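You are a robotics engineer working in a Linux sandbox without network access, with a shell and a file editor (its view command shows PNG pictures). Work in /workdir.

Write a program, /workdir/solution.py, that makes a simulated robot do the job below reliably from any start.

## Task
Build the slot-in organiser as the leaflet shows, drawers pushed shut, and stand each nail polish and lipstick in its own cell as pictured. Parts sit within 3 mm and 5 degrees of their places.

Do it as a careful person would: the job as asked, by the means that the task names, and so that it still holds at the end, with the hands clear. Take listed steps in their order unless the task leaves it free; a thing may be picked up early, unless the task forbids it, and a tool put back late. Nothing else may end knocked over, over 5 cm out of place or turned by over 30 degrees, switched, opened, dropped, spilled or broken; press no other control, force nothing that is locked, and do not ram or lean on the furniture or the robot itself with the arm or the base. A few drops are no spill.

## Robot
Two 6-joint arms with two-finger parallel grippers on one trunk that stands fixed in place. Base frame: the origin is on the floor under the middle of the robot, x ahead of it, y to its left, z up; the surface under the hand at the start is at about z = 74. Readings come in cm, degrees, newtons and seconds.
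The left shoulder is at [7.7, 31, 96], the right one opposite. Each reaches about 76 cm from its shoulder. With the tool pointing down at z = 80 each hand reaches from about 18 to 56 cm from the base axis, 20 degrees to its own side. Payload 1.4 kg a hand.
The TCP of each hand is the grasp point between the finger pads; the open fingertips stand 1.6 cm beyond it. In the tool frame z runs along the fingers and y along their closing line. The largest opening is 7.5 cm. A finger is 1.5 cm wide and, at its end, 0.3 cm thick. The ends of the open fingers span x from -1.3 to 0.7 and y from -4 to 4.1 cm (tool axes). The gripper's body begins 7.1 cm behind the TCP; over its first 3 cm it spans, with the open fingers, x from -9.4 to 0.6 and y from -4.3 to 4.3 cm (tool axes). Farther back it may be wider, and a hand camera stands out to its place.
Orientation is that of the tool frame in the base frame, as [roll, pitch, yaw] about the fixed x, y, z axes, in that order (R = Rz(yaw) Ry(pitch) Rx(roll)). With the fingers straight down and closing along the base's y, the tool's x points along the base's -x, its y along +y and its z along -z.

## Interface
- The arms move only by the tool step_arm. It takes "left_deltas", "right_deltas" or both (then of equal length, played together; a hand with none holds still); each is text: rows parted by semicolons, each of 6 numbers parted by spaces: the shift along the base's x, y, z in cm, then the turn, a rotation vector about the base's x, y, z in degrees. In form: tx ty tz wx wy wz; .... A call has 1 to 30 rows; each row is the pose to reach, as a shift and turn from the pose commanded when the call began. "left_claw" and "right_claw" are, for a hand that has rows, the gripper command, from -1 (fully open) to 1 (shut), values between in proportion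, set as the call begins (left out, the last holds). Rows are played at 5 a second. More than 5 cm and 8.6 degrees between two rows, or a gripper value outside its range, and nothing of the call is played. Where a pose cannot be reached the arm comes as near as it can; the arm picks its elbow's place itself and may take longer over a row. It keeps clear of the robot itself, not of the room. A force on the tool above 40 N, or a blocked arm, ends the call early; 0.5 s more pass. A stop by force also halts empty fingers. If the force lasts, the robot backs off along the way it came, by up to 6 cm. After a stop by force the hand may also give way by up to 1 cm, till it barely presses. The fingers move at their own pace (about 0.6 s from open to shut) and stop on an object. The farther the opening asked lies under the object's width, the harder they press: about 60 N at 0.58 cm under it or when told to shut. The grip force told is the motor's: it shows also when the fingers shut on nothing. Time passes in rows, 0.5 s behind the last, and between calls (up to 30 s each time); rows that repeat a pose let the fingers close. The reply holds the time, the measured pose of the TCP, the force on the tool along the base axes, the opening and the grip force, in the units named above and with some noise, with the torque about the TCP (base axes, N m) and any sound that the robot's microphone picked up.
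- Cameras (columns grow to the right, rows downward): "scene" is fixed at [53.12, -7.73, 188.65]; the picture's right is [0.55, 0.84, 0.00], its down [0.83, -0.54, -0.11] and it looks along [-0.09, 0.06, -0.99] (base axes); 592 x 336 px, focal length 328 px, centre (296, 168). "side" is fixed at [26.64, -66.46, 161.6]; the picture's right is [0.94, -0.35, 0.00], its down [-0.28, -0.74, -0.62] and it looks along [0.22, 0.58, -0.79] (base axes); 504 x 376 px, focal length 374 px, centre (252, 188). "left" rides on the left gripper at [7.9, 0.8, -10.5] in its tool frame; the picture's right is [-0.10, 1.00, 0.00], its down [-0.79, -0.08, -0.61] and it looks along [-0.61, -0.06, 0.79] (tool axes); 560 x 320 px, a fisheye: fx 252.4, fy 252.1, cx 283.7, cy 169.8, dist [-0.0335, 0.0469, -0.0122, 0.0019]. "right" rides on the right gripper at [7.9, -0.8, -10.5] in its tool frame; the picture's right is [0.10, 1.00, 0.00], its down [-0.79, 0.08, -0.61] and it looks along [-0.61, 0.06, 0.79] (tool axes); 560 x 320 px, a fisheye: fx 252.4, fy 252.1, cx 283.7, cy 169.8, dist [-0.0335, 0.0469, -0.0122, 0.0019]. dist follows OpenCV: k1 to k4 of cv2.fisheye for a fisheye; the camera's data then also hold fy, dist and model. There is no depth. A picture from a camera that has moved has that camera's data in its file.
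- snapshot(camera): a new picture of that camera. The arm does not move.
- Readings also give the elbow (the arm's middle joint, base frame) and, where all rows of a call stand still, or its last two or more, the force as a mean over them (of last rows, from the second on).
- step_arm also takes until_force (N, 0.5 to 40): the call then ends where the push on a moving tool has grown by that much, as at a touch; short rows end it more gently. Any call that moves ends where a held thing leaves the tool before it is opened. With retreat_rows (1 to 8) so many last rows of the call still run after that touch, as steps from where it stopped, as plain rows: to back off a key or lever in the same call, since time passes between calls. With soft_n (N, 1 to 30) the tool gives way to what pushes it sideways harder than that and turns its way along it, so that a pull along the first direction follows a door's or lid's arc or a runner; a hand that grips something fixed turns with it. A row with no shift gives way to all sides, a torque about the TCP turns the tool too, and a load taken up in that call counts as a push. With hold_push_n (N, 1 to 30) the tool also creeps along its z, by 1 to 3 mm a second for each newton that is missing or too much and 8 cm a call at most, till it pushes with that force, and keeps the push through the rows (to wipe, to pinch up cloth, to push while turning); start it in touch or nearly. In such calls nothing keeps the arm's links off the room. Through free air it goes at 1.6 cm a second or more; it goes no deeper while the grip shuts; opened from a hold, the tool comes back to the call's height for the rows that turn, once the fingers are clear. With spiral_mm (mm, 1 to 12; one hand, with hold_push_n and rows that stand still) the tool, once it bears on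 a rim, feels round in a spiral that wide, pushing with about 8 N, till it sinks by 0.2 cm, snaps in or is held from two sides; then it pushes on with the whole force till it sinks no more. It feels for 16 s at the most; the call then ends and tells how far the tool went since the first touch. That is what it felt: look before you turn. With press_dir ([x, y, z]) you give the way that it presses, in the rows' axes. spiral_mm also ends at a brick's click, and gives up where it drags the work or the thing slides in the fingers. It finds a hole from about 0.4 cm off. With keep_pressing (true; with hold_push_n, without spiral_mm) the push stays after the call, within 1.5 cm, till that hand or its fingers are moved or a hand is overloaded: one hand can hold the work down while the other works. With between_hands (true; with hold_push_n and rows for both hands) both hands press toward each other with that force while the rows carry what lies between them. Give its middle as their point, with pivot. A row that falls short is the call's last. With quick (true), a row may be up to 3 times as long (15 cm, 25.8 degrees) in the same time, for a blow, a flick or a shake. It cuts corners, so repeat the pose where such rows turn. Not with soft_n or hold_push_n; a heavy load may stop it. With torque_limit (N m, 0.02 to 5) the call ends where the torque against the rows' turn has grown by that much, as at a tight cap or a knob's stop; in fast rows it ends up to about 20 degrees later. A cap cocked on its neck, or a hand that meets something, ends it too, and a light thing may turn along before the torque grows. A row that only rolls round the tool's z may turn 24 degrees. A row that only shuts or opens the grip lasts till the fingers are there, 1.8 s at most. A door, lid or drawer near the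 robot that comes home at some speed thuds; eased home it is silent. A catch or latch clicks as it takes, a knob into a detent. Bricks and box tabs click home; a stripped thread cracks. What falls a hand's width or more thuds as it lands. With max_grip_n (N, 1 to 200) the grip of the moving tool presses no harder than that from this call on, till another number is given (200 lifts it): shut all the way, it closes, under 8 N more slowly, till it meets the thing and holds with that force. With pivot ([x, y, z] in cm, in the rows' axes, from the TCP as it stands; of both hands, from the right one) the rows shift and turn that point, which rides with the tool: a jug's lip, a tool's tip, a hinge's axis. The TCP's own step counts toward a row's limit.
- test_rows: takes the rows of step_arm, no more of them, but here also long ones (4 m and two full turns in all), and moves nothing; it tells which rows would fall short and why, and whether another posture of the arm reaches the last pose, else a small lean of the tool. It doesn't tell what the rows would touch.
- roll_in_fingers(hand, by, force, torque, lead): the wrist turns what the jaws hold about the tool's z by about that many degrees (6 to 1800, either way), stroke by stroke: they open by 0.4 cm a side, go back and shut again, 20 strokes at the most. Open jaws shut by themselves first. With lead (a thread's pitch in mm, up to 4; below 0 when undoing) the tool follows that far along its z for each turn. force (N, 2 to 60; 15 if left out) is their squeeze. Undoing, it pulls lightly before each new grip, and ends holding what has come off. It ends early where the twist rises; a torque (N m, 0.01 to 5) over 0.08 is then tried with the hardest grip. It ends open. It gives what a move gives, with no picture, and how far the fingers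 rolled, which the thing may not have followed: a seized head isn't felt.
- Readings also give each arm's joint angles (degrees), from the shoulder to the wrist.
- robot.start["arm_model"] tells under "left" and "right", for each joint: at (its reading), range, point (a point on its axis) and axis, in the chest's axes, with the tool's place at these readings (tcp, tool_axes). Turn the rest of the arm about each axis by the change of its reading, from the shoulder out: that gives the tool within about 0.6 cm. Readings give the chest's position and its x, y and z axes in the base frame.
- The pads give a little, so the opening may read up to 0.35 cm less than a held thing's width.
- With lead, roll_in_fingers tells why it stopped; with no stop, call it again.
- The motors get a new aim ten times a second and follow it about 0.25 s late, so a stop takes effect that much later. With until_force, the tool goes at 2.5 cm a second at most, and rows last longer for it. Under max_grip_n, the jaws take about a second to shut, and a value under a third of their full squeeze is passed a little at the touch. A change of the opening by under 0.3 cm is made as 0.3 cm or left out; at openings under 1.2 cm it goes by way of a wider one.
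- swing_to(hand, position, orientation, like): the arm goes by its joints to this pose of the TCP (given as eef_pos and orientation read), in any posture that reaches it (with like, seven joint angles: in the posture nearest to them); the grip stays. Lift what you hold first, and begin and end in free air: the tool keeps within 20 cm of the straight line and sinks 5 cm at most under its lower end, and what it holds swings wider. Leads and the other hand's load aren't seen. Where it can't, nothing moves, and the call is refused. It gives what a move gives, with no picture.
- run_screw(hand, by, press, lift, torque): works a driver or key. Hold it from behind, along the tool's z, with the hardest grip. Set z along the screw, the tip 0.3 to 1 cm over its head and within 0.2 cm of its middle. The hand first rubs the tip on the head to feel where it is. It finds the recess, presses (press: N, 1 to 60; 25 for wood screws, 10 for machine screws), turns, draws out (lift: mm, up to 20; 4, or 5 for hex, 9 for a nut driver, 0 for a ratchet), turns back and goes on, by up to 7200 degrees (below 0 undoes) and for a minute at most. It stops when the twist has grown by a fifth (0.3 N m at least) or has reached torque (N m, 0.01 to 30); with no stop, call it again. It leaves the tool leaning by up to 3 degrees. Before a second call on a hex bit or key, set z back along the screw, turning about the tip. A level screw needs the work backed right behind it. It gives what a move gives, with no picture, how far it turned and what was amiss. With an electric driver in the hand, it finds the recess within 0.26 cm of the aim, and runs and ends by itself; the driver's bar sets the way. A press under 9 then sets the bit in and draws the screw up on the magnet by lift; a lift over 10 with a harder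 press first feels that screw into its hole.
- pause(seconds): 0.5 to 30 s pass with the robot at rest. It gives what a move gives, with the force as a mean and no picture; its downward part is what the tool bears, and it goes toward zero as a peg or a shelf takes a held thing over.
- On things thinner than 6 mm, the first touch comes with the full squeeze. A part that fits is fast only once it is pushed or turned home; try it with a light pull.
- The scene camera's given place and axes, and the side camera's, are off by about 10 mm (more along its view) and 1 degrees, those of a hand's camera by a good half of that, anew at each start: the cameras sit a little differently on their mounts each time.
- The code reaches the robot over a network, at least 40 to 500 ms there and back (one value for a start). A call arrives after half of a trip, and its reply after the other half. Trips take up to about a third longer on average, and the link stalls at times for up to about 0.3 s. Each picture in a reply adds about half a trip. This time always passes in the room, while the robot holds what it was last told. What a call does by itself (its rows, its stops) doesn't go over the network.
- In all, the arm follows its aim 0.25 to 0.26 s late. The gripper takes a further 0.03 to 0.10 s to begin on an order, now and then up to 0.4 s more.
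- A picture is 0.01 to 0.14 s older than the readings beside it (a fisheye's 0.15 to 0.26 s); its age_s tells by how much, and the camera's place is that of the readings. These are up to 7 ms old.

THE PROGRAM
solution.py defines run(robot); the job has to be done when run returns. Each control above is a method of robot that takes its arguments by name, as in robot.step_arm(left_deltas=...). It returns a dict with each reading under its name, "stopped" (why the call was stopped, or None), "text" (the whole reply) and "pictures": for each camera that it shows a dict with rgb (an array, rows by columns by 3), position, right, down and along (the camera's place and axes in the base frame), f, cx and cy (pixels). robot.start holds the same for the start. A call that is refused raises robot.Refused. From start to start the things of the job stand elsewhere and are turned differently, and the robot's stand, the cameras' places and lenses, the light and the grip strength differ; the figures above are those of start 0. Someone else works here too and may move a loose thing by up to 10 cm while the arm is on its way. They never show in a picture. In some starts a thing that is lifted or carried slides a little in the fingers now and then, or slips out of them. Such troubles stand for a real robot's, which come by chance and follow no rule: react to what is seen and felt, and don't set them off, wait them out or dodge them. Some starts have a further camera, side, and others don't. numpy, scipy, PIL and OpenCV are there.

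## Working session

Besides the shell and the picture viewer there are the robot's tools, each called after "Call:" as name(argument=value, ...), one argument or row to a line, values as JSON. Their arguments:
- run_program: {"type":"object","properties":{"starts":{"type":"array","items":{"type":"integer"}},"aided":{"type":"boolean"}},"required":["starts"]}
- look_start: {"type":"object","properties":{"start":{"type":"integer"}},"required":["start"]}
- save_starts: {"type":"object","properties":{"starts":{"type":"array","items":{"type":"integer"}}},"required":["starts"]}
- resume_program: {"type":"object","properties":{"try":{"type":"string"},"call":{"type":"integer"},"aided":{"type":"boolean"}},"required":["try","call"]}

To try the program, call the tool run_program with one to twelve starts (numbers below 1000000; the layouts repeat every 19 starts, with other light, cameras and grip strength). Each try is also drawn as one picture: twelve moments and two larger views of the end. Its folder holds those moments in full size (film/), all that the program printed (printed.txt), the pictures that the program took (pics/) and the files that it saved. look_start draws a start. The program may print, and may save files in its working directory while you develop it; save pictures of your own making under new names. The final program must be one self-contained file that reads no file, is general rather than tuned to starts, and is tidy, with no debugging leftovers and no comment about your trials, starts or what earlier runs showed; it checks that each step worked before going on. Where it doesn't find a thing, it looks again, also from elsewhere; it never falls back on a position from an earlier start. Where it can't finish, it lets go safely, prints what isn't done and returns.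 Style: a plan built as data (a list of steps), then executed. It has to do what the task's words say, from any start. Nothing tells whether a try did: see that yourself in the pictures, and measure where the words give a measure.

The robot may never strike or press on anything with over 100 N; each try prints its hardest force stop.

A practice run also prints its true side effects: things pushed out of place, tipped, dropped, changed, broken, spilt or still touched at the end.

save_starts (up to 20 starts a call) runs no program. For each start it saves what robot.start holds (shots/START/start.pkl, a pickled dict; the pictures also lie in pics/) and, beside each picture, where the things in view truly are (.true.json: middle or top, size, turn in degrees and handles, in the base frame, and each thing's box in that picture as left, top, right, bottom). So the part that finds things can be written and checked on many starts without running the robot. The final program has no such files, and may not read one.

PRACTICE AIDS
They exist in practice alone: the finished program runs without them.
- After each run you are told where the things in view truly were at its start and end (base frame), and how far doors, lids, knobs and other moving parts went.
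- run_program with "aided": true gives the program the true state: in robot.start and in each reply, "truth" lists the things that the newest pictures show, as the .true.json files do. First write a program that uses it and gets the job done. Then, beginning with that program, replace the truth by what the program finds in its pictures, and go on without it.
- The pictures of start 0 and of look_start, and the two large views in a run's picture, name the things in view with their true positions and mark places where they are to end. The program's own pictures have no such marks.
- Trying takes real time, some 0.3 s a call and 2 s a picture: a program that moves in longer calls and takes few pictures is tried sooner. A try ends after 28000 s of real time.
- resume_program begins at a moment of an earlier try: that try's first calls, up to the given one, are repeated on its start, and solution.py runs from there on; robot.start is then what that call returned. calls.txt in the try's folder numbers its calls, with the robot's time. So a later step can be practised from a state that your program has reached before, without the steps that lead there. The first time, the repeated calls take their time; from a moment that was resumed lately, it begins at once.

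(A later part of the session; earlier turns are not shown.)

Call:
run_program(
  starts=[89,90,91,92,93,94,95,96,97,98,99,100],
)

```text
start 89: the program ran to its end; ended at 1159 s after 497 calls; force stops 0; side effects: org back on the floor; org side1 on the floor; org side2 on the floor; org drawer1 on the floor; org drawer2 on the floor; org deck on the floor; picture: runs/046_start89/film.png
truly, at the start (base frame, cm): organiser base middle [49.7, -21.5, 75.0], turned -28.0 degrees; back panel middle [68.7, 16.5, 77.5], turned -90.0 degrees; side panel middle [64.3, 22.8, 77.5], turned -90.0 degrees; side panel middle [64.3, 10.2, 77.5], turned -90.0 degrees; small drawer middle [55.2, -42.5, 76.7], turned -95.0 degrees; small drawer middle [54.1, -54.5, 76.7], turned -95.0 degrees; top deck middle [67.4, -49.6, 76.2], turned -95.0 degrees; long divider middle [59.9, 16.5, 76.0], turned -90.0 degrees; short divider middle [55.7, 22.5, 76.0], turned -90.0 degrees; short divider middle [55.7, 10.5, 76.0], turned -90.0 degrees; short divider middle [51.5, 16.5, 76.0], turned -90.0 degrees; teal nail polish middle [45.9, -50.6, 78.5], turned -95.0 degrees; yellow nail polish middle [47.9, -37.4, 78.5], turned -7.0 degrees; blue nail polish middle [41.6, -39.6, 78.0], turned -33.0 degrees; green nail polish middle [46.4, -44.8, 78.5], turned -95.0 degrees; red lipstick middle [45.3, 19.4, 78.2], turned -90.0 degrees
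truly, at the end (base frame, cm): organiser base middle [14.2, -50.8, 5.0], turned 108.0 degrees; back panel middle [60.0, -51.0, 3.0], turned -103.0 degrees; side panel middle [65.5, -43.0, 3.0], turned 169.0 degrees; side panel middle [61.5, -60.7, 3.0], turned 163.0 degrees; small drawer middle [12.9, -27.9, 2.2], turned 69.0 degrees; small drawer middle [13.0, -50.3, 2.2], turned 50.0 degrees; top deck middle [-4.5, -58.6, 3.2], turned -107.0 degrees; long divider middle [1.0, -58.1, 1.5], turned -126.0 degrees; short divider middle [3.5, -54.5, 1.5], turned -36.0 degrees; short divider middle [-1.6, -61.6, 1.5], turned -27.0 degrees; short divider middle [47.8, -9.8, 88.2], turned 136.0 degrees; teal nail polish middle [45.9, -50.6, 78.5], turned -95.0 degrees; yellow nail polish middle [41.7, -64.8, 78.0], turned 128.0 degrees; blue nail polish middle [40.4, -42.3, 78.0], turned 146.0 degrees; green nail polish middle [46.4, -44.8, 78.5], turned -95.0 degrees; red lipstick middle [54.2, -2.4, 75.6], turned -126.0 degrees
tmul: Input operand 0 does not have enough dimensions (has
BUG e 1160, in gaps
    return self.gaps_to_things(balls, but, least)
           ~~~~~~~~~~~~~~~~~~~^^^^^^^^^^^^^^^^^^^
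  File "solution.py", line 1166, in gaps_to_things
    T = thing.T
        ^^^^^^^
  File "solution.py", line 989, in T
    return self.at if self.on is None else self.on.T @ self.at
                                           ~~~~~~~~~~^~~~~~~~~
ValueError: matmul: Input operand 0 does not have enough dimensions (has 0, gufunc core with signature (n?,k),(k,m?)->(n?,m?) requires 1)

F 15 c497 matmul: Input operand 0 does not have enough dimensions (has
BUG e 1160, in gaps
    return self.gaps_to_things(balls, but, least)
           ~~~~~~~~~~~~~~~~~~~^^^^^^^^^^^^^^^^^^^
  File "solution.py", line 1166, in gaps_to_things
    T = thing.T
        ^^^^^^^
  File "solution.py", line 989, in T
    return self.at if self.on is None else self.on.T @ self.at
                                           ~~~~~~~~~~^~~~~~~~~
ValueError: matmul: Input operand 0 does not have enough dimensions (has 0, gufunc core with signature (n?,k),(k,m?)->(n?,m?) requires 1)

F 15 c497 matmul: Input operand 0 does not have enough dimensions (has
BUG e 1160, in gaps
    return self.gaps_to_things(balls, but, least)
           ~~~~~~~~~~~~~~~~~~~^^^^^^^^^^^^^^^^^^^
  File "solution.py", line 1166, in gaps_to_things
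    T = thing.T
        ^^^^^^^
  File "solution.py", line 989, in T
    return self.at if self.on is None else self.on.T @ self.at
                                           ~~~~~~~~~~^~~~~~~~~
ValueError: matmul: Input operand 0 does not have enough dimensions (has 0, gufunc core with signature (n?,k),(k,m?)->(n?,m?) requires 1)

F 15 c497 matmul: Input operand 0 does not have enough dimensions (has
BUG e 1160, in gaps
    return self.gaps_to_things(balls, but, least)
           ~~~~~~~~~~~~~~~~~~~^^^^^^^^^^^^^^^^^^^
  File "solution.py", line 1166, in gaps_to_things
    T = thing.T
        ^^^^^^^
  File "solution.py", line 989, in T
    return self.at if self.on is None else self.on.T @ self.at
                                           ~~~~~~~~~~^~~~~~~~~
ValueError: matmul: Input operand 0 does not have enough dimensions (has 0, gufunc core with signature (n?,k),(k,m?)->(n?,m?) requires 1)

F 15 c497 matmul: Input operand 0 does not have enough dimensions (has
GAVE UP 15 matmul: Input operand 0 does not have enough dimensions (has 0, gufunc core with signature (n?,k),(k,m?)->(n?,m?) requires 1)

start 90: the program ran to its end; ended at 1667 s after 943 calls; force stops 0; side effects: none; picture: runs/046_start90/film.png
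truly, at the start (base frame, cm): organiser base middle [55.4, -10.1, 75.0], turned -65.0 degrees; back panel middle [63.7, 21.5, 77.5], turned -90.0 degrees; side panel middle [59.3, 27.8, 77.5], turned -90.0 degrees; side panel middle [59.3, 15.2, 77.5], turned -90.0 degrees; small drawer middle [48.9, -38.5, 76.7], turned -88.0 degrees; small drawer middle [49.9, -52.8, 76.7], turned 7.0 degrees; top deck middle [62.0, -44.0, 76.2], turned -88.0 degrees; long divider middle [54.9, 21.5, 76.0], turned -90.0 degrees; short divider middle [50.7, 27.5, 76.0], turned -90.0 degrees; short divider middle [50.7, 15.5, 76.0], turned -90.0 degrees; short divider middle [46.5, 21.5, 76.0], turned -90.0 degrees; teal nail polish middle [40.7, -47.7, 78.5], turned -88.0 degrees; yellow nail polish middle [38.0, -22.7, 78.0], turned -136.0 degrees; blue nail polish middle [34.2, -54.9, 78.0], turned 162.0 degrees; green nail polish middle [35.1, -43.5, 78.0], turned 132.0 degrees; red lipstick middle [54.8, 7.2, 77.7], turned -21.0 degrees
truly, at the end (base frame, cm): organiser base middle [39.5, -6.1, 75.0], turned -104.0 degrees; back panel middle [43.0, -7.0, 77.8], turned -104.0 degrees; side panel middle [41.7, 2.5, 77.8], turned -14.0 degrees; side panel middle [37.4, -14.8, 77.8], turned -14.0 degrees; small drawer middle [36.9, -10.0, 77.8], turned -104.0 degrees; small drawer middle [39.0, -1.5, 77.8], turned -104.0 degrees; top deck middle [39.5, -6.1, 81.9], turned -104.0 degrees; long divider middle [39.5, -6.1, 82.7], turned -104.0 degrees; short divider middle [40.5, -1.8, 82.7], turned 166.0 degrees; short divider middle [38.4, -10.3, 82.7], turned -14.0 degrees; short divider middle [39.5, -6.1, 82.7], turned -14.0 degrees; teal nail polish middle [43.1,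 -0.2, 85.2], turned -10.0 degrees; yellow nail polish middle [42.2, -4.4, 85.2], turned -135.0 degrees; blue nail polish middle [41.2, -8.6, 85.2], turned 43.0 degrees; green nail polish middle [40.0, -13.0, 85.2], turned 162.0 degrees; red lipstick middle [39.0, 0.8, 84.9], turned -5.0 degrees
F 22 c636 the pink lipstick does not sit in its place
F 23 c731 the purple lipstick did not go home
F 23 c772 the purple lipstick did not go home
F 23 c820 the purple lipstick did not go home
F 23 c865 the purple lipstick did not go home
done to 99

start 91: the program ran to its end; ended at 1600 s after 718 calls; force stops 0; side effects: none; picture: runs/046_start91/film.png
truly, at the start (base frame, cm): organiser base middle [53.4, -21.4, 75.0], turned -74.0 degrees; back panel middle [58.7, 11.5, 77.5], turned -90.0 degrees; side panel middle [54.3, 17.8, 77.5], turned -90.0 degrees; side panel middle [54.3, 5.2, 77.5], turned -90.0 degrees; small drawer middle [33.3, -27.6, 76.2], turned 57.0 degrees; small drawer middle [43.1, -57.3, 76.7], turned -89.0 degrees; top deck middle [55.8, -51.1, 76.2], turned -89.0 degrees; long divider middle [49.9, 11.5, 76.0], turned -90.0 degrees; short divider middle [45.7, 17.5, 76.0], turned -90.0 degrees; short divider middle [45.7, 5.5, 76.0], turned -90.0 degrees; short divider middle [41.5, 11.5, 76.0], turned -90.0 degrees; teal nail polish middle [39.3, -49.7, 78.5], turned 159.0 degrees; yellow nail polish middle [36.4, -40.6, 78.5], turned -77.0 degrees; blue nail polish middle [41.2, -65.9, 78.0], turned 30.0 degrees; green nail polish middle [34.4, -48.5, 78.5], turned -89.0 degrees; red lipstick middle [40.7, 19.0, 78.2], turned -54.0 degrees
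truly, at the end (base frame, cm): organiser base middle [39.5, -16.0, 75.0], turned -135.0 degrees; back panel middle [42.1, -18.6, 77.8], turned -135.0 degrees; side panel middle [45.8, -9.7, 77.8], turned -45.0 degrees; side panel middle [33.3, -22.4, 77.8], turned -45.0 degrees; small drawer middle [35.3, -18.0, 77.8], turned -135.0 degrees; small drawer middle [41.5, -11.8, 77.8], turned -135.0 degrees; top deck middle [39.5, -16.0, 81.9], turned -135.0 degrees; long divider middle [39.5, -16.0, 82.7], turned -135.0 degrees; short divider middle [42.6, -12.8, 82.7], turned 136.0 degrees; short divider middle [36.4, -19.1, 82.7], turned 135.0 degrees; short divider middle [39.4, -16.0, 82.7], turned 135.0 degrees; teal nail polish middle [45.6, -12.8, 85.2], turned -170.0 degrees; yellow nail polish middle [42.4, -15.8, 85.2], turned -76.0 degrees; blue nail polish middle [39.4, -19.1, 85.2], turned -104.0 degrees; green nail polish middle [36.4, -22.0, 85.2], turned 1.0 degrees; red lipstick middle [42.7, -10.0, 84.9], turned -142.0 degrees
F 2 c17 the second drawer is not where it was
done to 99

start 92: the program ran to its end; ended at 1662 s after 779 calls; force stops 0; side effects: none; picture: runs/046_start92/film.png
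truly, at the start (base frame, cm): organiser base middle [53.5, -10.2, 75.0], turned -134.0 degrees; back panel middle [63.7, 21.5, 77.5], turned -90.0 degrees; side panel middle [59.3, 27.8, 77.5], turned -90.0 degrees; side panel middle [59.3, 15.2, 77.5], turned -90.0 degrees; small drawer middle [47.7, -35.5, 76.7], turned -90.0 degrees; small drawer middle [47.7, -47.5, 76.7], turned -90.0 degrees; top deck middle [60.5, -41.5, 76.2], turned -90.0 degrees; long divider middle [54.9, 21.5, 76.0], turned -90.0 degrees; short divider middle [50.7, 27.5, 76.0], turned -90.0 degrees; short divider middle [50.7, 15.5, 76.0], turned -90.0 degrees; short divider middle [46.5, 21.5, 76.0], turned -90.0 degrees; teal nail polish middle [39.1, -44.4, 78.5], turned -90.0 degrees; yellow nail polish middle [37.8, -21.6, 78.0], turned 47.0 degrees; blue nail polish middle [40.5, -56.3, 78.0], turned 30.0 degrees; green nail polish middle [39.1, -38.6, 78.5], turned -90.0 degrees; red lipstick middle [34.2, 35.8, 77.7], turned -49.0 degrees
truly, at the end (base frame, cm): organiser base middle [40.4, -4.8, 75.0], turned -92.0 degrees; back panel middle [44.1, -4.9, 77.8], turned -92.0 degrees; side panel middle [40.9, 4.1, 77.8], turned -2.0 degrees; side panel middle [40.2, -13.7, 77.8], turned -2.0 degrees; small drawer middle [38.7, -9.0, 77.8], turned -92.0 degrees; small drawer middle [39.1, -0.3, 77.8], turned -92.0 degrees; top deck middle [40.5, -4.8, 81.9], turned -92.0 degrees; long divider middle [40.5, -4.7, 82.7], turned -92.0 degrees; short divider middle [40.6, -0.4, 82.7], turned -2.0 degrees; short divider middle [40.3, -9.2, 82.7], turned -2.0 degrees; short divider middle [40.5, -4.7, 82.7], turned -2.0 degrees; teal nail polish middle [42.8, 1.7, 85.2],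 turned 40.0 degrees; yellow nail polish middle [42.6, -2.6, 85.2], turned 61.0 degrees; blue nail polish middle [42.3, -6.9, 85.2], turned 148.0 degrees; green nail polish middle [42.4, -11.4, 85.2], turned 117.0 degrees; red lipstick middle [39.0, 1.8, 84.9], turned -7.0 degrees
F 17 c479 the teal polish does not sit in its place
done to 99

start 93: the program ran to its end; ended at 1282 s after 689 calls; force stops 0; side effects: none; picture: runs/046_start93/film.png
truly, at the start (base frame, cm): organiser base middle [54.4, -6.6, 75.0], turned -157.0 degrees; back panel middle [63.7, 31.5, 77.5], turned -90.0 degrees; side panel middle [59.3, 37.8, 77.5], turned -90.0 degrees; side panel middle [59.3, 25.2, 77.5], turned -90.0 degrees; small drawer middle [49.8, -26.5, 76.7], turned -86.0 degrees; small drawer middle [50.6, -38.5, 76.7], turned -86.0 degrees; top deck middle [63.0, -31.7, 76.2], turned -86.0 degrees; long divider middle [54.9, 31.5, 76.0], turned -90.0 degrees; short divider middle [50.7, 37.5, 76.0], turned -90.0 degrees; short divider middle [50.7, 25.5, 76.0], turned -90.0 degrees; short divider middle [46.5, 31.5, 76.0], turned -90.0 degrees; teal nail polish middle [34.0, -45.5, 78.0], turned 155.0 degrees; yellow nail polish middle [37.5, -7.2, 78.0], turned -50.0 degrees; blue nail polish middle [42.1, -41.7, 78.5], turned -86.0 degrees; green nail polish middle [41.4, -30.2, 78.5], turned -86.0 degrees; red lipstick middle [45.2, 42.9, 78.2], turned 21.0 degrees
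truly, at the end (base frame, cm): organiser base middle [40.1, 0.9, 75.0], turned -91.0 degrees; back panel middle [43.8, 0.9, 77.8], turned -91.0 degrees; side panel middle [40.3, 9.8, 77.8], turned -1.0 degrees; side panel middle [40.0, -8.0, 77.8], turned -1.0 degrees; small drawer middle [38.4, -3.5, 77.8], turned -91.0 degrees; small drawer middle [38.6, 5.4, 77.8], turned -91.0 degrees; top deck middle [40.0, 1.0, 81.9], turned -91.0 degrees; long divider middle [40.0, 1.0, 82.7], turned 89.0 degrees; short divider middle [40.1, 5.4, 82.7], turned 179.0 degrees; short divider middle [39.9, -3.4, 82.7], turned -1.0 degrees; short divider middle [40.0, 1.0, 82.7], turned 179.0 degrees; teal nail polish middle [42.3, 7.5, 85.2], turned -87.0 degrees; yellow nail polish middle [42.4, 3.1, 85.2], turned -52.0 degrees; blue nail polish middle [41.9, -1.1, 85.2], turned 16.0 degrees; green nail polish middle [42.1, -5.7, 85.2], turned -73.0 degrees; red lipstick middle [38.1, 7.5, 84.9], turned 6.0 degrees
done to 99

start 94: the program ran to its end; ended at 1859 s after 948 calls; force stops 0; side effects: none; picture: runs/046_start94/film.png
truly, at the start (base frame, cm): organiser base middle [58.8, -7.8, 75.0], turned 84.0 degrees; back panel middle [70.5, 24.6, 77.5], turned -92.0 degrees; side panel middle [66.3, 31.0, 77.5], turned -92.0 degrees; side panel middle [66.0, 18.4, 77.5], turned -92.0 degrees; small drawer middle [54.5, -32.1, 76.7], turned -96.0 degrees; small drawer middle [53.2, -44.1, 76.7], turned -96.0 degrees; top deck middle [66.6, -39.4, 76.2], turned -96.0 degrees; long divider middle [61.7, 24.9, 76.0], turned -92.0 degrees; short divider middle [57.7, 31.0, 76.0], turned -92.0 degrees; short divider middle [57.4, 19.0,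 76.0], turned -92.0 degrees; short divider middle [53.3, 25.1, 76.0], turned -92.0 degrees; teal nail polish middle [45.0, -40.1, 78.5], turned -96.0 degrees; yellow nail polish middle [43.7, -20.4, 78.0], turned 81.0 degrees; blue nail polish middle [44.4, -45.9, 78.5], turned -96.0 degrees; green nail polish middle [45.6, -34.3, 78.5], turned -96.0 degrees; red lipstick middle [39.3, 25.4, 77.7], turned -140.0 degrees
truly, at the end (base frame, cm): organiser base middle [41.2, -1.6, 75.0], turned -93.0 degrees; back panel middle [44.9, -1.8, 77.8], turned -93.0 degrees; side panel middle [41.8, 7.3, 77.8], turned -3.0 degrees; side panel middle [40.9, -10.5, 77.8], turned -3.0 degrees; small drawer middle [39.4, -5.9, 77.8], turned -93.0 degrees; small drawer middle [39.9, 2.9, 77.8], turned -93.0 degrees; top deck middle [41.2, -1.6, 81.9], turned -93.0 degrees; long divider middle [41.2, -1.6, 82.7], turned -93.0 degrees; short divider middle [41.4, 2.8, 82.7], turned 177.0 degrees; short divider middle [41.0, -6.0, 82.7], turned -3.0 degrees; short divider middle [41.2, -1.6, 82.7], turned -3.0 degrees; teal nail polish middle [43.7, 4.9, 85.2], turned 37.0 degrees; yellow nail polish middle [43.4, 0.7, 85.2], turned 123.0 degrees; blue nail polish middle [43.1, -3.8, 85.2], turned 6.0 degrees; green nail polish middle [43.0, -8.1, 85.2], turned 97.0 degrees; red lipstick middle [39.6, 5.3, 84.9], turned 173.0 degrees
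F 7 c186 stopped in row 6 (right hand): the held thing left the tool;
F 21 c620 the red lipstick does not sit in its place
F 21 c665 the red lipstick does not sit in its place
F 22 c765 the pink lipstick does not sit in its place
F 23 c860 the purple lipstick does not sit in its place
done to 99

start 95: the program ran to its end; ended at 1292 s after 708 calls; force stops 0; side effects: none; picture: runs/046_start95/film.png
truly, at the start (base frame, cm): organiser base middle [51.7, -5.2, 75.0], turned 14.0 degrees; back panel middle [63.7, 26.5, 77.5], turned -90.0 degrees; side panel middle [59.3, 32.8, 77.5], turned -90.0 degrees; side panel middle [59.3, 20.2, 77.5], turned -90.0 degrees; small drawer middle [47.7, -30.5, 76.7], turned -90.0 degrees; small drawer middle [47.7, -42.5, 76.7], turned -90.0 degrees; top deck middle [60.5, -36.5, 76.2], turned -90.0 degrees; long divider middle [54.9, 26.5, 76.0], turned -90.0 degrees; short divider middle [50.7, 32.5, 76.0], turned -90.0 degrees; short divider middle [50.7, 20.5, 76.0], turned -90.0 degrees; short divider middle [46.5, 26.5, 76.0], turned -90.0 degrees; teal nail polish middle [33.6, -36.9, 78.0], turned 130.0 degrees; yellow nail polish middle [41.2, -21.6, 78.0], turned -24.0 degrees; blue nail polish middle [33.9, -42.9, 78.0], turned -93.0 degrees; green nail polish middle [39.7, -37.6, 78.5], turned -81.0 degrees; red lipstick middle [55.0, 12.0, 77.7], turned 39.0 degrees
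truly, at the end (base frame, cm): organiser base middle [40.5, 0.6, 75.0], turned -90.0 degrees; back panel middle [44.2, 0.6, 77.8], turned 90.0 degrees; side panel middle [40.5, 9.5, 77.8], turned 0.0 degrees; side panel middle [40.6, -8.3, 77.8], turned 0.0 degrees; small drawer middle [39.0, -3.7, 77.8], turned -90.0 degrees; small drawer middle [38.9, 5.0, 77.8], turned -90.0 degrees; top deck middle [40.5, 0.7, 81.9], turned -90.0 degrees; long divider middle [40.5, 0.7, 82.7], turned -90.0 degrees; short divider middle [40.5, 5.1, 82.7], turned -180.0 degrees; short divider middle [40.5, -3.7, 82.7], turned 0.0 degrees; short divider middle [40.5, 0.7, 82.7], turned 0.0 degrees; teal nail polish middle [42.7, 7.3, 85.2], turned -126.0 degrees; yellow nail polish middle [42.5, 3.1, 85.2], turned 80.0 degrees; blue nail polish middle [42.6, -1.3, 85.2], turned -48.0 degrees; green nail polish middle [42.6, -5.9, 85.2], turned 129.0 degrees; red lipstick middle [38.4, 7.2, 84.9], turned 38.0 degrees
done to 99

start 96: the program ran to its end; ended at 1262 s after 655 calls; force stops 0; side effects: none; picture: runs/046_start96/film.png
truly, at the start (base frame, cm): organiser base middle [45.2, -2.8, 75.0], turned -19.0 degrees; back panel middle [58.7, 21.5, 77.5], turned -90.0 degrees; side panel middle [54.3, 27.8, 77.5], turned -90.0 degrees; side panel middle [54.3, 15.2, 77.5], turned -90.0 degrees; small drawer middle [41.2, -38.2, 76.7], turned 90.0 degrees; small drawer middle [41.5, -48.1, 76.7], turned -92.0 degrees; top deck middle [54.5, -42.6, 76.2], turned -92.0 degrees; long divider middle [49.9, 21.5, 76.0], turned -90.0 degrees; short divider middle [45.7, 27.5, 76.0], turned -90.0 degrees; short divider middle [45.7, 15.5, 76.0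], turned -90.0 degrees; short divider middle [41.5, 21.5, 76.0], turned -90.0 degrees; teal nail polish middle [33.0, -44.6, 78.5], turned -92.0 degrees; yellow nail polish middle [33.4, -21.8, 78.0], turned 62.0 degrees; blue nail polish middle [32.8, -50.4, 78.5], turned -92.0 degrees; green nail polish middle [33.3, -38.8, 78.5], turned -92.0 degrees; red lipstick middle [38.4, 32.8, 78.2], turned 89.0 degrees
truly, at the end (base frame, cm): organiser base middle [40.2, -6.2, 75.0], turned -106.0 degrees; back panel middle [43.8, -7.2, 77.8], turned -106.0 degrees; side panel middle [42.8, 2.4, 77.8], turned -16.0 degrees; side panel middle [37.8, -14.7, 77.8], turned -16.0 degrees; small drawer middle [37.5, -9.9, 77.8], turned -107.0 degrees; small drawer middle [40.0, -1.4, 77.8], turned -106.0 degrees; top deck middle [40.2, -6.1, 81.9], turned -106.0 degrees; long divider middle [40.2, -6.1, 82.7], turned -106.0 degrees; short divider middle [41.4, -1.9, 82.7], turned -16.0 degrees; short divider middle [38.9, -10.3, 82.7], turned -16.0 degrees; short divider middle [40.2, -6.1, 82.7], turned -16.0 degrees; teal nail polish middle [44.1, -0.4, 85.2], turned 42.0 degrees; yellow nail polish middle [42.8, -4.5, 85.2], turned 60.0 degrees; blue nail polish middle [41.5, -8.7, 85.2], turned 57.0 degrees; green nail polish middle [40.3, -13.0, 85.2], turned 130.0 degrees; red lipstick middle [40.3, 0.7, 84.9], turned 71.0 degrees
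done to 99

start 97: the program ran to its end; ended at 1456 s after 732 calls; force stops 0; side effects: none; picture: runs/046_start97/film.png
truly, at the start (base frame, cm): organiser base middle [58.3, -0.3, 75.0], turned -169.0 degrees; back panel middle [68.7, 29.4, 77.5], turned -92.0 degrees; side panel middle [64.6, 35.9, 77.5], turned -92.0 degrees; side panel middle [64.0, 23.3, 77.5], turned -92.0 degrees; small drawer middle [54.9, -23.3, 76.7], turned -90.0 degrees; small drawer middle [54.9, -35.3, 76.7], turned -90.0 degrees; top deck middle [67.7, -29.3, 76.2], turned -90.0 degrees; long divider middle [59.9, 29.8, 76.0], turned -92.0 degrees; short divider middle [56.0, 36.0, 76.0], turned -92.0 degrees; short divider middle [55.5, 24.0, 76.0], turned -92.0 degrees; short divider middle [51.5, 30.1, 76.0], turned -92.0 degrees; teal nail polish middle [46.3, -32.3, 78.5], turned -90.0 degrees; yellow nail polish middle [46.3, -20.7, 78.5], turned -90.0 degrees; blue nail polish middle [41.4, -42.1, 78.0], turned 54.0 degrees; green nail polish middle [41.1, -28.2, 78.0], turned 155.0 degrees; red lipstick middle [54.1, 44.4, 77.7], turned 72.0 degrees
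truly, at the end (base frame, cm): organiser base middle [41.6, 2.0, 75.0], turned -93.0 degrees; back panel middle [45.3, 1.9, 77.8], turned 87.0 degrees; side panel middle [42.2, 10.9, 77.8], turned -3.0 degrees; side panel middle [41.3, -6.9, 77.8], turned -3.0 degrees; small drawer middle [39.9, -2.3, 77.8], turned -93.0 degrees; small drawer middle [40.3, 6.5, 77.8], turned -93.0 degrees; top deck middle [41.7, 2.1, 81.9], turned -93.0 degrees; long divider middle [41.7, 2.1, 82.7], turned 87.0 degrees; short divider middle [41.9, 6.5, 82.7], turned 177.0 degrees; short divider middle [41.5, -2.3, 82.7], turned -2.0 degrees; short divider middle [41.7, 2.1, 82.7], turned 177.0 degrees; teal nail polish middle [44.3, 8.6, 85.2], turned -17.0 degrees; yellow nail polish middle [44.0, 4.4, 85.2], turned -48.0 degrees; blue nail polish middle [43.8, 0.0, 85.2], turned 111.0 degrees; green nail polish middle [43.5, -4.3, 85.2], turned -118.0 degrees; red lipstick middle [40.0, 8.6, 84.9], turned -155.0 degrees
F 2 c19 the base is not where it was
F 22 c644 the pink lipstick did not go home
done to 99

start 98: the program ran to its end; ended at 1370 s after 721 calls; force stops 0; side effects: none; picture: runs/046_start98/film.png
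truly, at the start (base frame, cm): organiser base middle [50.3, -9.8, 75.0], turned -174.0 degrees; back panel middle [58.7, 21.5, 77.5], turned -90.0 degrees; side panel middle [54.3, 27.8, 77.5], turned -90.0 degrees; side panel middle [54.3, 15.2, 77.5], turned -90.0 degrees; small drawer middle [43.4, -37.1, 76.7], turned -94.0 degrees; small drawer middle [42.6, -49.1, 76.7], turned -94.0 degrees; top deck middle [55.7, -43.9, 76.2], turned -94.0 degrees; long divider middle [49.9, 21.5, 76.0], turned -90.0 degrees; short divider middle [45.7, 27.5, 76.0], turned -90.0 degrees; short divider middle [45.7, 15.5, 76.0], turned -90.0 degrees; short divider middle [41.5, 21.5, 76.0], turned -90.0 degrees; teal nail polish middle [29.1, -27.4, 78.0], turned 18.0 degrees; yellow nail polish middle [35.0, -33.8, 78.5], turned -94.0 degrees; blue nail polish middle [32.4, -47.1, 78.5], turned 71.0 degrees; green nail polish middle [34.6, -39.6, 78.5], turned -94.0 degrees; red lipstick middle [63.9, 29.0, 77.7], turned 162.0 degrees
truly, at the end (base frame, cm): organiser base middle [38.4, -6.3, 75.0], turned -108.0 degrees; back panel middle [41.9, -7.4, 77.8], turned -108.0 degrees; side panel middle [41.2, 2.1, 77.8], turned -18.0 degrees; side panel middle [35.8, -14.8, 77.8], turned -18.0 degrees; small drawer middle [35.6, -10.1, 77.8], turned -108.0 degrees; small drawer middle [38.2, -1.6, 77.8], turned -108.0 degrees; top deck middle [38.4, -6.3, 81.9], turned -108.0 degrees; long divider middle [38.3, -6.3, 82.7], turned 72.0 degrees; short divider middle [39.7, -2.1, 82.7], turned -18.0 degrees; short divider middle [37.0, -10.5, 82.7], turned -18.0 degrees; short divider middle [38.4, -6.3, 82.7], turned -17.0 degrees; teal nail polish middle [42.5, -0.7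, 85.2], turned 122.0 degrees; yellow nail polish middle [40.9, -4.8, 85.2], turned -97.0 degrees; blue nail polish middle [39.6, -8.9, 85.2], turned -142.0 degrees; green nail polish middle [38.5, -13.0, 85.2], turned -51.0 degrees; red lipstick middle [38.3, 0.5, 84.9], turned 131.0 degrees
F 6 c115 the right side did not slip in
F 17 c372 the right arm could not go on
F 17 c376 the right arm could not go on
F 21 c569 the red lipstick does not sit in its place
done to 99

start 99: the program ran to its end; ended at 1631 s after 780 calls; force stops 0; side effects: none; picture: runs/046_start99/film.png
truly, at the start (base frame, cm): organiser base middle [61.0, -3.2, 75.0], turned -118.0 degrees; back panel middle [68.7, 26.5, 77.5], turned -90.0 degrees; side panel middle [64.3, 32.8, 77.5], turned -90.0 degrees; side panel middle [64.3, 20.2, 77.5], turned -90.0 degrees; small drawer middle [42.3, -15.7, 76.2], turned -175.0 degrees; small drawer middle [54.8, -42.1, 76.7], turned -90.0 degrees; top deck middle [67.6, -36.1, 76.2], turned -90.0 degrees; long divider middle [59.9, 26.5, 76.0], turned -90.0 degrees; short divider middle [55.7, 32.5, 76.0], turned -90.0 degrees; short divider middle [55.7, 20.5, 76.0], turned -90.0 degrees; short divider middle [51.5, 26.5, 76.0], turned -90.0 degrees; teal nail polish middle [59.3, -50.9, 78.0], turned -52.0 degrees; yellow nail polish middle [46.2, -27.4, 78.5], turned -90.0 degrees; blue nail polish middle [39.0, -29.4, 78.0], turned -100.0 degrees; green nail polish middle [52.2, -34.1, 78.5], turned -20.0 degrees; red lipstick middle [48.7, 29.8, 78.2], turned 93.0 degrees
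truly, at the end (base frame, cm): organiser base middle [41.6, 0.0, 75.0], turned -93.0 degrees; back panel middle [45.3, -0.2, 77.8], turned -93.0 degrees; side panel middle [42.1, 8.9, 77.8], turned -3.0 degrees; side panel middle [41.2, -8.9, 77.8], turned -3.0 degrees; small drawer middle [39.8, -4.4, 77.8], turned -93.0 degrees; small drawer middle [40.3, 4.4, 77.8], turned -93.0 degrees; top deck middle [41.6, 0.0, 81.9], turned -93.0 degrees; long divider middle [41.6, 0.0, 82.7], turned -93.0 degrees; short divider middle [41.8, 4.4, 82.7], turned 177.0 degrees; short divider middle [41.4, -4.4, 82.7], turned -3.0 degrees; short divider middle [41.6, 0.0, 82.7], turned -3.0 degrees; teal nail polish middle [44.1, 6.4, 85.2], turned 7.0 degrees; yellow nail polish middle [43.9, 2.1, 85.2], turned -32.0 degrees; blue nail polish middle [43.4, -2.1, 85.2], turned 17.0 degrees; green nail polish middle [43.5, -6.4, 85.2], turned 52.0 degrees; red lipstick middle [39.7, 6.7, 84.9], turned 109.0 degrees
F 2 c45 the base is not where it was
F 6 c173 the right side is not where it was
F 6 c178 the right side is not where it was
F 10 c301 stopped in row 7 (right hand): the held thing left the tool;
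done to 99

start 100: the program ran to its end; ended at 1474 s after 812 calls; force stops 0; side effects: none; picture: runs/046_start100/film.png
truly, at the start (base frame, cm): organiser base middle [52.6, -8.7, 75.0], turned 80.0 degrees; back panel middle [63.7, 26.5, 77.5], turned -90.0 degrees; side panel middle [59.3, 32.8, 77.5], turned -90.0 degrees; side panel middle [59.3, 20.2, 77.5], turned -90.0 degrees; small drawer middle [49.2, -33.0, 76.7], turned -93.0 degrees; small drawer middle [49.2, -44.5, 76.7], turned 8.0 degrees; top deck middle [61.6, -39.7, 76.2], turned -93.0 degrees; long divider middle [54.9, 26.5, 76.0], turned -90.0 degrees; short divider middle [50.7, 32.5, 76.0], turned -90.0 degrees; short divider middle [50.7, 20.5, 76.0], turned -90.0 degrees; short divider middle [46.5, 26.5, 76.0], turned -90.0 degrees; teal nail polish middle [35.5, -29.2, 78.0], turned 152.0 degrees; yellow nail polish middle [40.7, -29.8, 78.5], turned -93.0 degrees; blue nail polish middle [40.0, -48.8, 78.5], turned -153.0 degrees; green nail polish middle [40.4, -35.6, 78.5], turned -93.0 degrees; red lipstick middle [37.9, 31.9, 78.2], turned -134.0 degrees
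truly, at the end (base frame, cm): organiser base middle [40.3, -1.5, 75.0], turned -105.0 degrees; back panel middle [43.8, -2.4, 77.8], turned -105.0 degrees; side panel middle [42.7, 7.1, 77.8], turned -15.0 degrees; side panel middle [38.0, -10.1, 77.8], turned -15.0 degrees; small drawer middle [37.6, -5.3, 77.8], turned -105.0 degrees; small drawer middle [39.9, 3.1, 77.8], turned -105.0 degrees; top deck middle [40.3, -1.4, 81.9], turned -105.0 degrees; long divider middle [40.3, -1.4, 82.7], turned -105.0 degrees; short divider middle [41.4, 2.8, 82.7], turned 165.0 degrees; short divider middle [39.1, -5.7, 82.7], turned -15.0 degrees; short divider middle [40.3, -1.4, 82.7], turned -15.0 degrees; teal nail polish middle [44.1, 4.5, 85.2], turned -148.0 degrees; yellow nail polish middle [42.8, 0.3, 85.2], turned 57.0 degrees; blue nail polish middle [41.7, -4.0, 85.2], turned -48.0 degrees; green nail polish middle [40.6, -8.3, 85.2], turned 116.0 degrees; red lipstick middle [40.1, 5.4, 84.9], turned 150.0 degrees
F 24 c732 the orange lipstick did not go home
F 24 c774 the orange lipstick did not go home
done to 99
```

```bash
cd /workdir; grep -v "^BUG\|^  \|^Value\|^$\|matmul" runs/046_start89/printed.txt | head -30; grep -n "^##\|FAILED" runs/046_start89/dev.txt | head -60; cat tools/log.sh
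```

```text
F 7 c224 the first drawer is not where it was
F 8 c285 the first drawer did not slip in
F 8 c301 the first drawer did not slip in
F 15 c487 the deck is not where it was
1:## 0 survey 0
51:## 1 choose_site 0
53:## 2 set_base base 0
139:## 3 draw_near rack 0
170:## 4 fit_in back panel 0
208:## 5 fit_in left side 0
250:## 6 fit_in right side 0
292:## 7 fit_in deck 0
300:FAILED the first drawer is not where it was
302:## 7 fit_in deck 1
348:## 8 fit_in first drawer 0
381:FAILED the first drawer did not slip in
383:## 8 fit_in first drawer 1
402:FAILED the first drawer did not slip in
404:## 8 fit_in first drawer 2
438:## 9 push_shut first drawer 0
450:## 10 fit_in second drawer 0
490:## 11 push_shut second drawer 0
502:## 12 fit_in long divider 0
536:## 13 fit_in left divider 0
580:## 14 fit_in right divider 0
620:## 15 fit_in middle divider 0
637:FAILED the deck is not where it was
639:## 15 fit_in middle divider 1
655:FAILED matmul: Input operand 0 does not have enough dimensions (has 0, gufunc core with signature (n?,k),(k,m?)->(n?,m?) requires 1)
657:## 15 fit_in middle divider 2
658:FAILED matmul: Input operand 0 does not have enough dimensions (has 0, gufunc core with signature (n?,k),(k,m?)->(n?,m?) requires 1)
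660:## 15 fit_in middle divider 3
661:FAILED matmul: Input operand 0 does not have enough dimensions (has 0, gufunc core with signature (n?,k),(k,m?)->(n?,m?) requires 1)
663:## 15 fit_in middle divider 4
664:FAILED matmul: Input operand 0 does not have enough dimensions (has 0, gufunc core with signature (n?,k),(k,m?)->(n?,m?) requires 1)
666:## 15 fit_in middle divider 5
667:FAILED matmul: Input operand 0 does not have enough dimensions (has 0, gufunc core with signature (n?,k),(k,m?)->(n?,m?) requires 1)
669:## 15 fit_in middle divider 6
670:FAILED matmul: Input operand 0 does not have enough dimensions (has 0, gufunc core with signature (n?,k),(k,m?)->(n?,m?) requires 1)
672:## 15 fit_in middle divider 7
673:FAILED matmul: Input operand 0 does not have enough dimensions (has 0, gufunc core with signature (n?,k),(k,m?)->(n?,m?) requires 1)
675:## 15 fit_in middle divider 8
676:FAILED matmul: Input operand 0 does not have enough dimensions (has 0, gufunc core with signature (n?,k),(k,m?)->(n?,m?) requires 1)
#!/bin/bash
# log.sh run step [all] : the dev log of one step, without plain moves unless asked
d=/workdir/runs/$1
awk -v s="$2" '/^## /{on=($2==s)} on' $d/dev.txt | if [ -n "$3" ]; then cat; else grep -v 'judged' | grep -v '^    c[0-9]* .*/[0-9]*$'; fi | sed 's/ | \(\([a-z]* [0-9.]*\/[0-9]* *\)\{1,3\}\)\([a-z]* [0-9.]*\/[0-9]* *\)*/ | \1/' | cut -c1-200
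```

View /workdir/runs/046_start89/film.png

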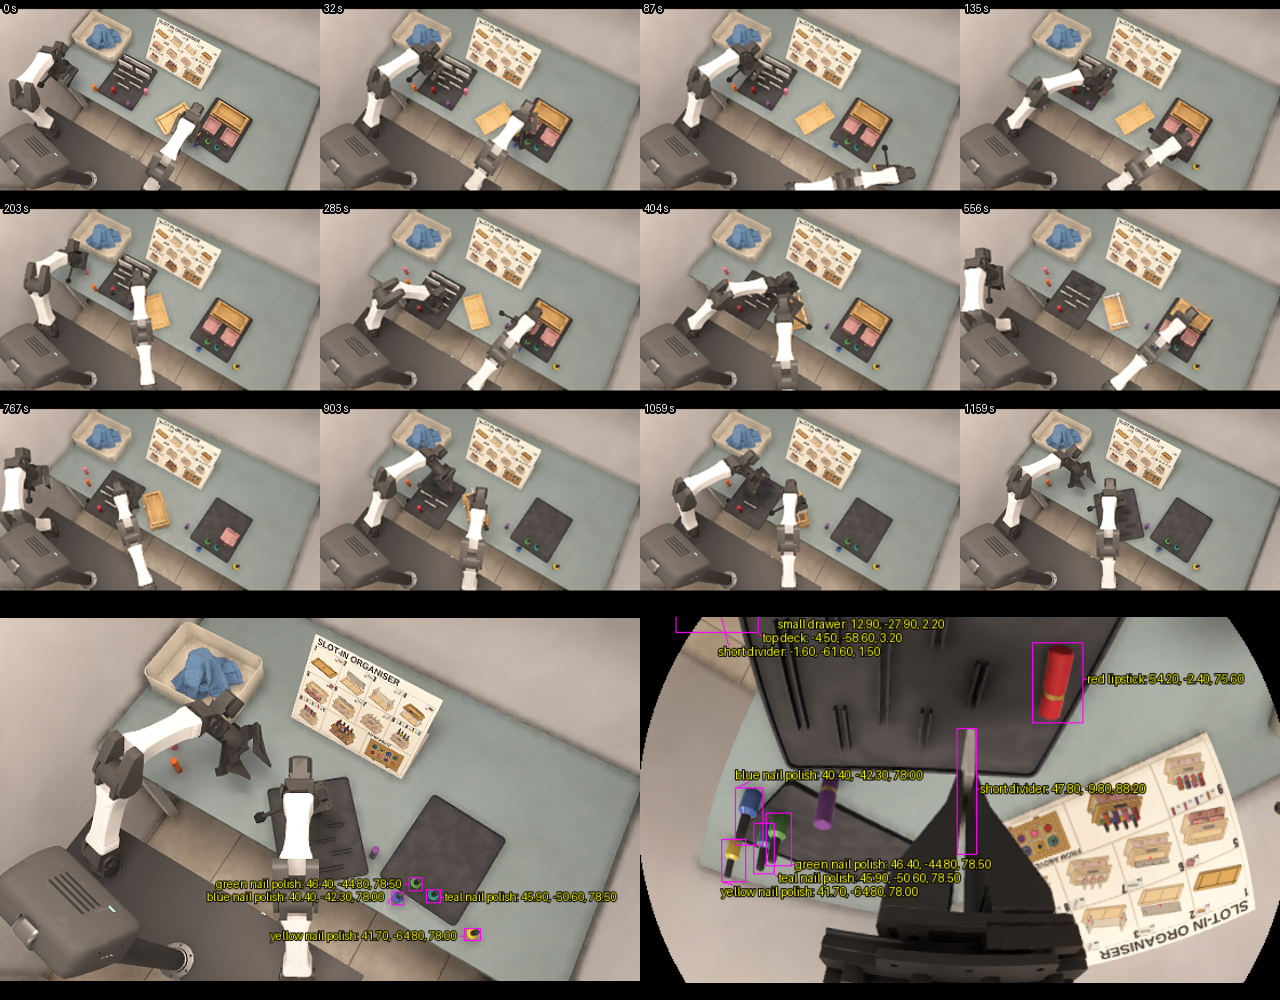

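```bash
cd /workdir; sed -n 605,656p runs/046_start89/dev.txt | cut -c1-260; ls runs/046_start89/ | grep L04[6-9]; sed -n '470,492p' runs/046_start89/calls.txt | cut -c1-250; ls runs/046_start89/film
```

```text
    c465 t1077 r n15 at[42.6 -11.1 85.5] off[-0.23 0.15 -0.37 0.2 0.2 -0.3] F[1 1 -0] w0.30/58
   stroke spot [-0.28 -0.07 0.91] want [0.00 0.00 1.30] rot [-0.0 0.3 -0.3] want [0.0 0.0 0.0]
    c466 t1082 r n17 at[42.7 -11.2 84.8] off[-0.08 0.02 -0.24 0.3 0.1 -0.2] F[3 2 -1] w0.30/58
   stroke spot [-0.09 -0.05 0.24] want [0.00 0.00 0.50] rot [0.2 0.3 -0.2] want [0.0 0.0 0.0]
    c467 t1084 r n9 at[42.7 -11.2 84.4] off[-0.16 0.03 -0.17 0.5 0.3 -0.1] F[-1 -0 4] w0.30/58
   stroke spot [-0.18 -0.09 -0.20] want [0.00 0.00 0.00] rot [0.1 0.6 -0.1] want [0.0 0.0 0.0]
  L469 0.3s r[-0.14 0.02 -0.15 -0.1 -0.4 0.0] l[0.01 0.01 -0.01 0.1 0.1 -0.0] | rigdiv 0.47/15 dec 0.84/581 londiv 0.80/78 lefdiv 0.85/52 bas 0.69/194  grip[-0.01 -0.00 -0.01 0.0 -0.2 0.0]
  L469w 0.4s r[-0.19 0.05 -0.15 -0.1 -0.5 -0.1] l[0.03 0.09 -0.03 0.2 0.0 -0.1] | rigdiv 0.52/15 dec 0.84/581 londiv 0.80/78 lefdiv 0.84/52 bas 0.69/193  grip[0.03 0.00 -0.06 -0.1 -0.4 0.0]
   misfit 0.20 [-0.01 -0.01 0.06 0.3 -0.0 -0.1]
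    c470 t1088 r n3 at[42.8 -11.2 84.4] off[0.11 0.02 0.01 0.2 -0.1 -0.1] F[0 0 1] w0.30/58
    c471 t1089 r n2 at[42.7 -11.2 84.4] off[0.02 -0.00 -0.04 0.1 0.1 -0.2] F[0 0 1] w1.60/0
    c472 t1092 r n9 at[41.7 -10.5 88.1] off[-0.17 0.01 -0.13 -0.0 0.4 0.1] F[0 -0 0] w1.60/0
  L474 0.3s r[0.06 -0.00 0.02 0.0 -0.0 -0.1] l[-0.01 0.05 0.01 0.1 -0.0 0.0] | rigdiv 0.82/38 dec 0.85/591 londiv 0.87/83 lefdiv 0.93/48 bas 0.74/182
   misfit 0.14 [-0.05 -0.00 -0.02 -0.0 -0.4 -0.2]
== 15 call 474 cpu 70
## 15 fit_in middle divider 0
  SEIZE right ways 0 cost 4.6 [-2.1 0.0 1.9] tool tilt 21
    c475 t1100 l n26 at[21.0 42.5 103.3] off[0.08 -0.09 0.22 0.3 -0.3 -0.3] F[1 -0 0] w7.42/0
    c476 t1106 r n26 at[36.8 12.0 83.5] off[0.02 -0.08 -0.15 -0.1 -0.1 0.0] F[-0 -1 0] w1.60/0
  L477 0.1s r[-0.26 -0.19 0.15 0.2 0.3 -0.3] | middiv 0.95/48 rac 0.91/58 redlip 0.94/40
    c478 t1108 r n2 at[36.8 12.1 83.5] off[0.02 -0.07 -0.14 -0.1 -0.1 0.1] F[-1 -1 -0] w2.50/0
    c479 t1110 r n9 at[36.5 12.6 79.9] off[-0.01 -0.04 0.08 -0.0 -0.0 -0.2] F[-1 -2 0] w2.50/0
  L480 0.1s r[0.01 0.09 -0.00 0.0 0.3 -0.2] | middiv 0.90/39 rac 1.00/58 redlip 0.88/13
    c481 t1114 r n8 at[36.8 13.2 77.9] off[-0.01 -0.00 -0.07 -0.0 0.2 -0.0] F[-0 -1 0] w2.50/0
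    c482 t1116 r n4 at[36.7 13.3 77.9] off[-0.02 0.11 -0.09 -0.1 0.3 -0.1] F[-1 -3 4] w0.34/58
    c483 t1118 r n8 at[36.1 12.8 78.1] off[-0.48 -0.46 -1.58 -0.8 1.7 -0.9] F[1 -1 -2] w0.32/57
    c484 t1124 r n27 at[46.4 -8.5 89.8] off[0.02 0.41 0.25 1.0 0.0 -0.1] F[1 1 0] w0.30/58 heard: thud, thud, thud, thud
    c485 t1130 l n25 at[53.9 6.2 95.3] off[0.07 0.07 0.12 0.2 -0.3 -0.1] F[-1 -0 1] w7.42/0
  L487 0.3s r[0.35 -0.13 -0.20 0.1 -0.1 -0.1] l[0.06 -0.33 -0.05 1.0 0.1 0.3] | middiv 0.90/50 dec 0.01/552 londiv 0.00/132 lefdiv 0.00/56 rigdiv 0.01/42 bas 0.00/46  grip[-0.14 -0.01 0.08 -0.0 -0.2 -0.2]
  L487w 0.6s r[-0.28 0.22 -0.23 -0.7 0.3 -1.6] l[0.29 -0.73 -0.01 1.5 1.4 0.8] | middiv 0.90/50 dec 0.00/567 londiv 0.00/134 lefdiv 0.00/57 rigdiv 0.01/46 bas 0.00/30  grip[0.06 -0.03 0.10 -0.1 -1.6 -0.6]
  L487 0.2s r[0.11 0.08 0.04 0.1 0.2 -0.2] | middiv 0.95/24 dec 0.00/434 londiv 0.00/109 lefdiv 0.00/46 rigdiv 0.00/42 bas 0.00/18  grip[0.00 -0.01 0.03 -0.1 -0.5 -0.3]
  L487w 0.3s r[-0.46 -0.28 -0.44 0.3 -0.8 0.1] | middiv 0.95/24 dec 0.00/427 londiv 0.00/110 lefdiv 0.00/46 rigdiv 0.00/42 bas 0.00/5  grip[0.10 -0.03 0.10 -0.1 -2.0 -0.6]
FAILED the deck is not where it was
== f15_0 call 487 cpu 72
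## 15 fit_in middle divider 1
    c488 t1136 l n10 at[50.1 5.1 88.8] off[0.10 0.07 -0.09 0.0 0.2 -0.1] F[2 1 -0] w7.42/0
  find base None
  L489 0.3s l[0.02 -0.00 -0.11 -0.1 -0.0 -0.1] | bas 0.02/99 dec 0.00/251 londiv 0.01/36 lefdiv 0.00/27 rigdiv 0.11/4
  L489w 0.3s l[0.21 -0.13 -0.19 0.7 -0.3 0.8] | bas 0.02/102 dec 0.00/258 londiv 0.00/39 lefdiv 0.03/30 rigdiv 0.00/4
    c490 t1141 l n10 at[46.8 6.0 87.9] off[0.04 0.08 -0.19 0.2 -0.1 -0.1] F[-0 -0 0] w7.42/0
  find base None
  L491 0.3s l[0.03 -0.09 -0.05 0.1 -0.2 0.1] | bas 0.01/97 dec 0.00/242 lefsid 0.26/9 londiv 0.02/22 lefdiv 0.00/25 rigdiv 0.01/6
  L491w 0.4s l[-0.22 0.09 0.20 -1.2 -1.7 1.9] | bas 0.00/89 dec 0.00/245 lefsid 0.14/9 londiv 0.14/22 lefdiv 0.01/27 rigdiv 0.03/6
    c492 t1146 l n10 at[50.0 5.0 88.8] off[-0.01 0.02 -0.12 0.2 0.2 0.0] F[-0 0 -0] w7.42/0
  find base None
  L493 0.3s l[-0.07 -0.08 -0.03 0.2 -0.3 0.2] | bas 0.01/101 dec 0.00/257 londiv 0.02/40 lefdiv 0.00/29 rigdiv 0.00/4
  L493w 0.3s l[0.12 -0.24 -0.19 1.4 -0.1 0.6] | bas 0.01/104 dec 0.00/261 londiv 0.01/40 lefdiv 0.00/30 rigdiv 0.00/4
    c494 t1153 l n23 at[21.0 42.6 103.2] off[0.09 0.10 0.10 -0.0 -0.1 -0.2] F[1 0 -0] w7.42/0
  find base None
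    c496 t1159 l n22 at[48.2 8.3 93.5] off[0.21 0.05 -0.12 0.3 -0.1 0.1] F[-1 0 -0] w7.42/0
FAILED matmul: Input operand 0 does not have enough dimensions (has 0, gufunc core with signature (n?,k),(k,m?)->(n?,m?) requires 1)
== f15_1 call 497 cpu 77
L0460.jpg
L0469.jpg
L0469w.jpg
L0474.jpg
L0477.jpg
L0480.jpg
L0487.jpg
L0487w.jpg
L0489.jpg
L0489w.jpg
L0491.jpg
L0491w.jpg
L0493.jpg
L0493w.jpg
470 1087.9 s step_arm
471 1089.2 s step_arm
472 1091.8 s step_arm
473 1092.2 s snapshot
474 1092.7 s snapshot
475 1099.5 s step_arm
476 1105.6 s step_arm
477 1106.0 s snapshot
478 1107.8 s step_arm
479 1110.5 s step_arm
480 1110.8 s snapshot
481 1113.5 s step_arm
482 1115.5 s step_arm
483 1118.0 s step_arm
484 1124.4 s step_arm
485 1130.4 s step_arm
486 1130.8 s snapshot
487 1131.3 s snapshot
488 1136.2 s step_arm
489 1136.5 s snapshot
490 1140.8 s step_arm
491 1141.2 s snapshot
492 1145.6 s step_arm
00_0s.png
01_32s.png
02_87s.png
03_135s.png
04_203s.png
05_285s.png
06_404s.png
07_556s.png
08_767s.png
09_903s.png
10_1059s.png
11_1159s.png
```

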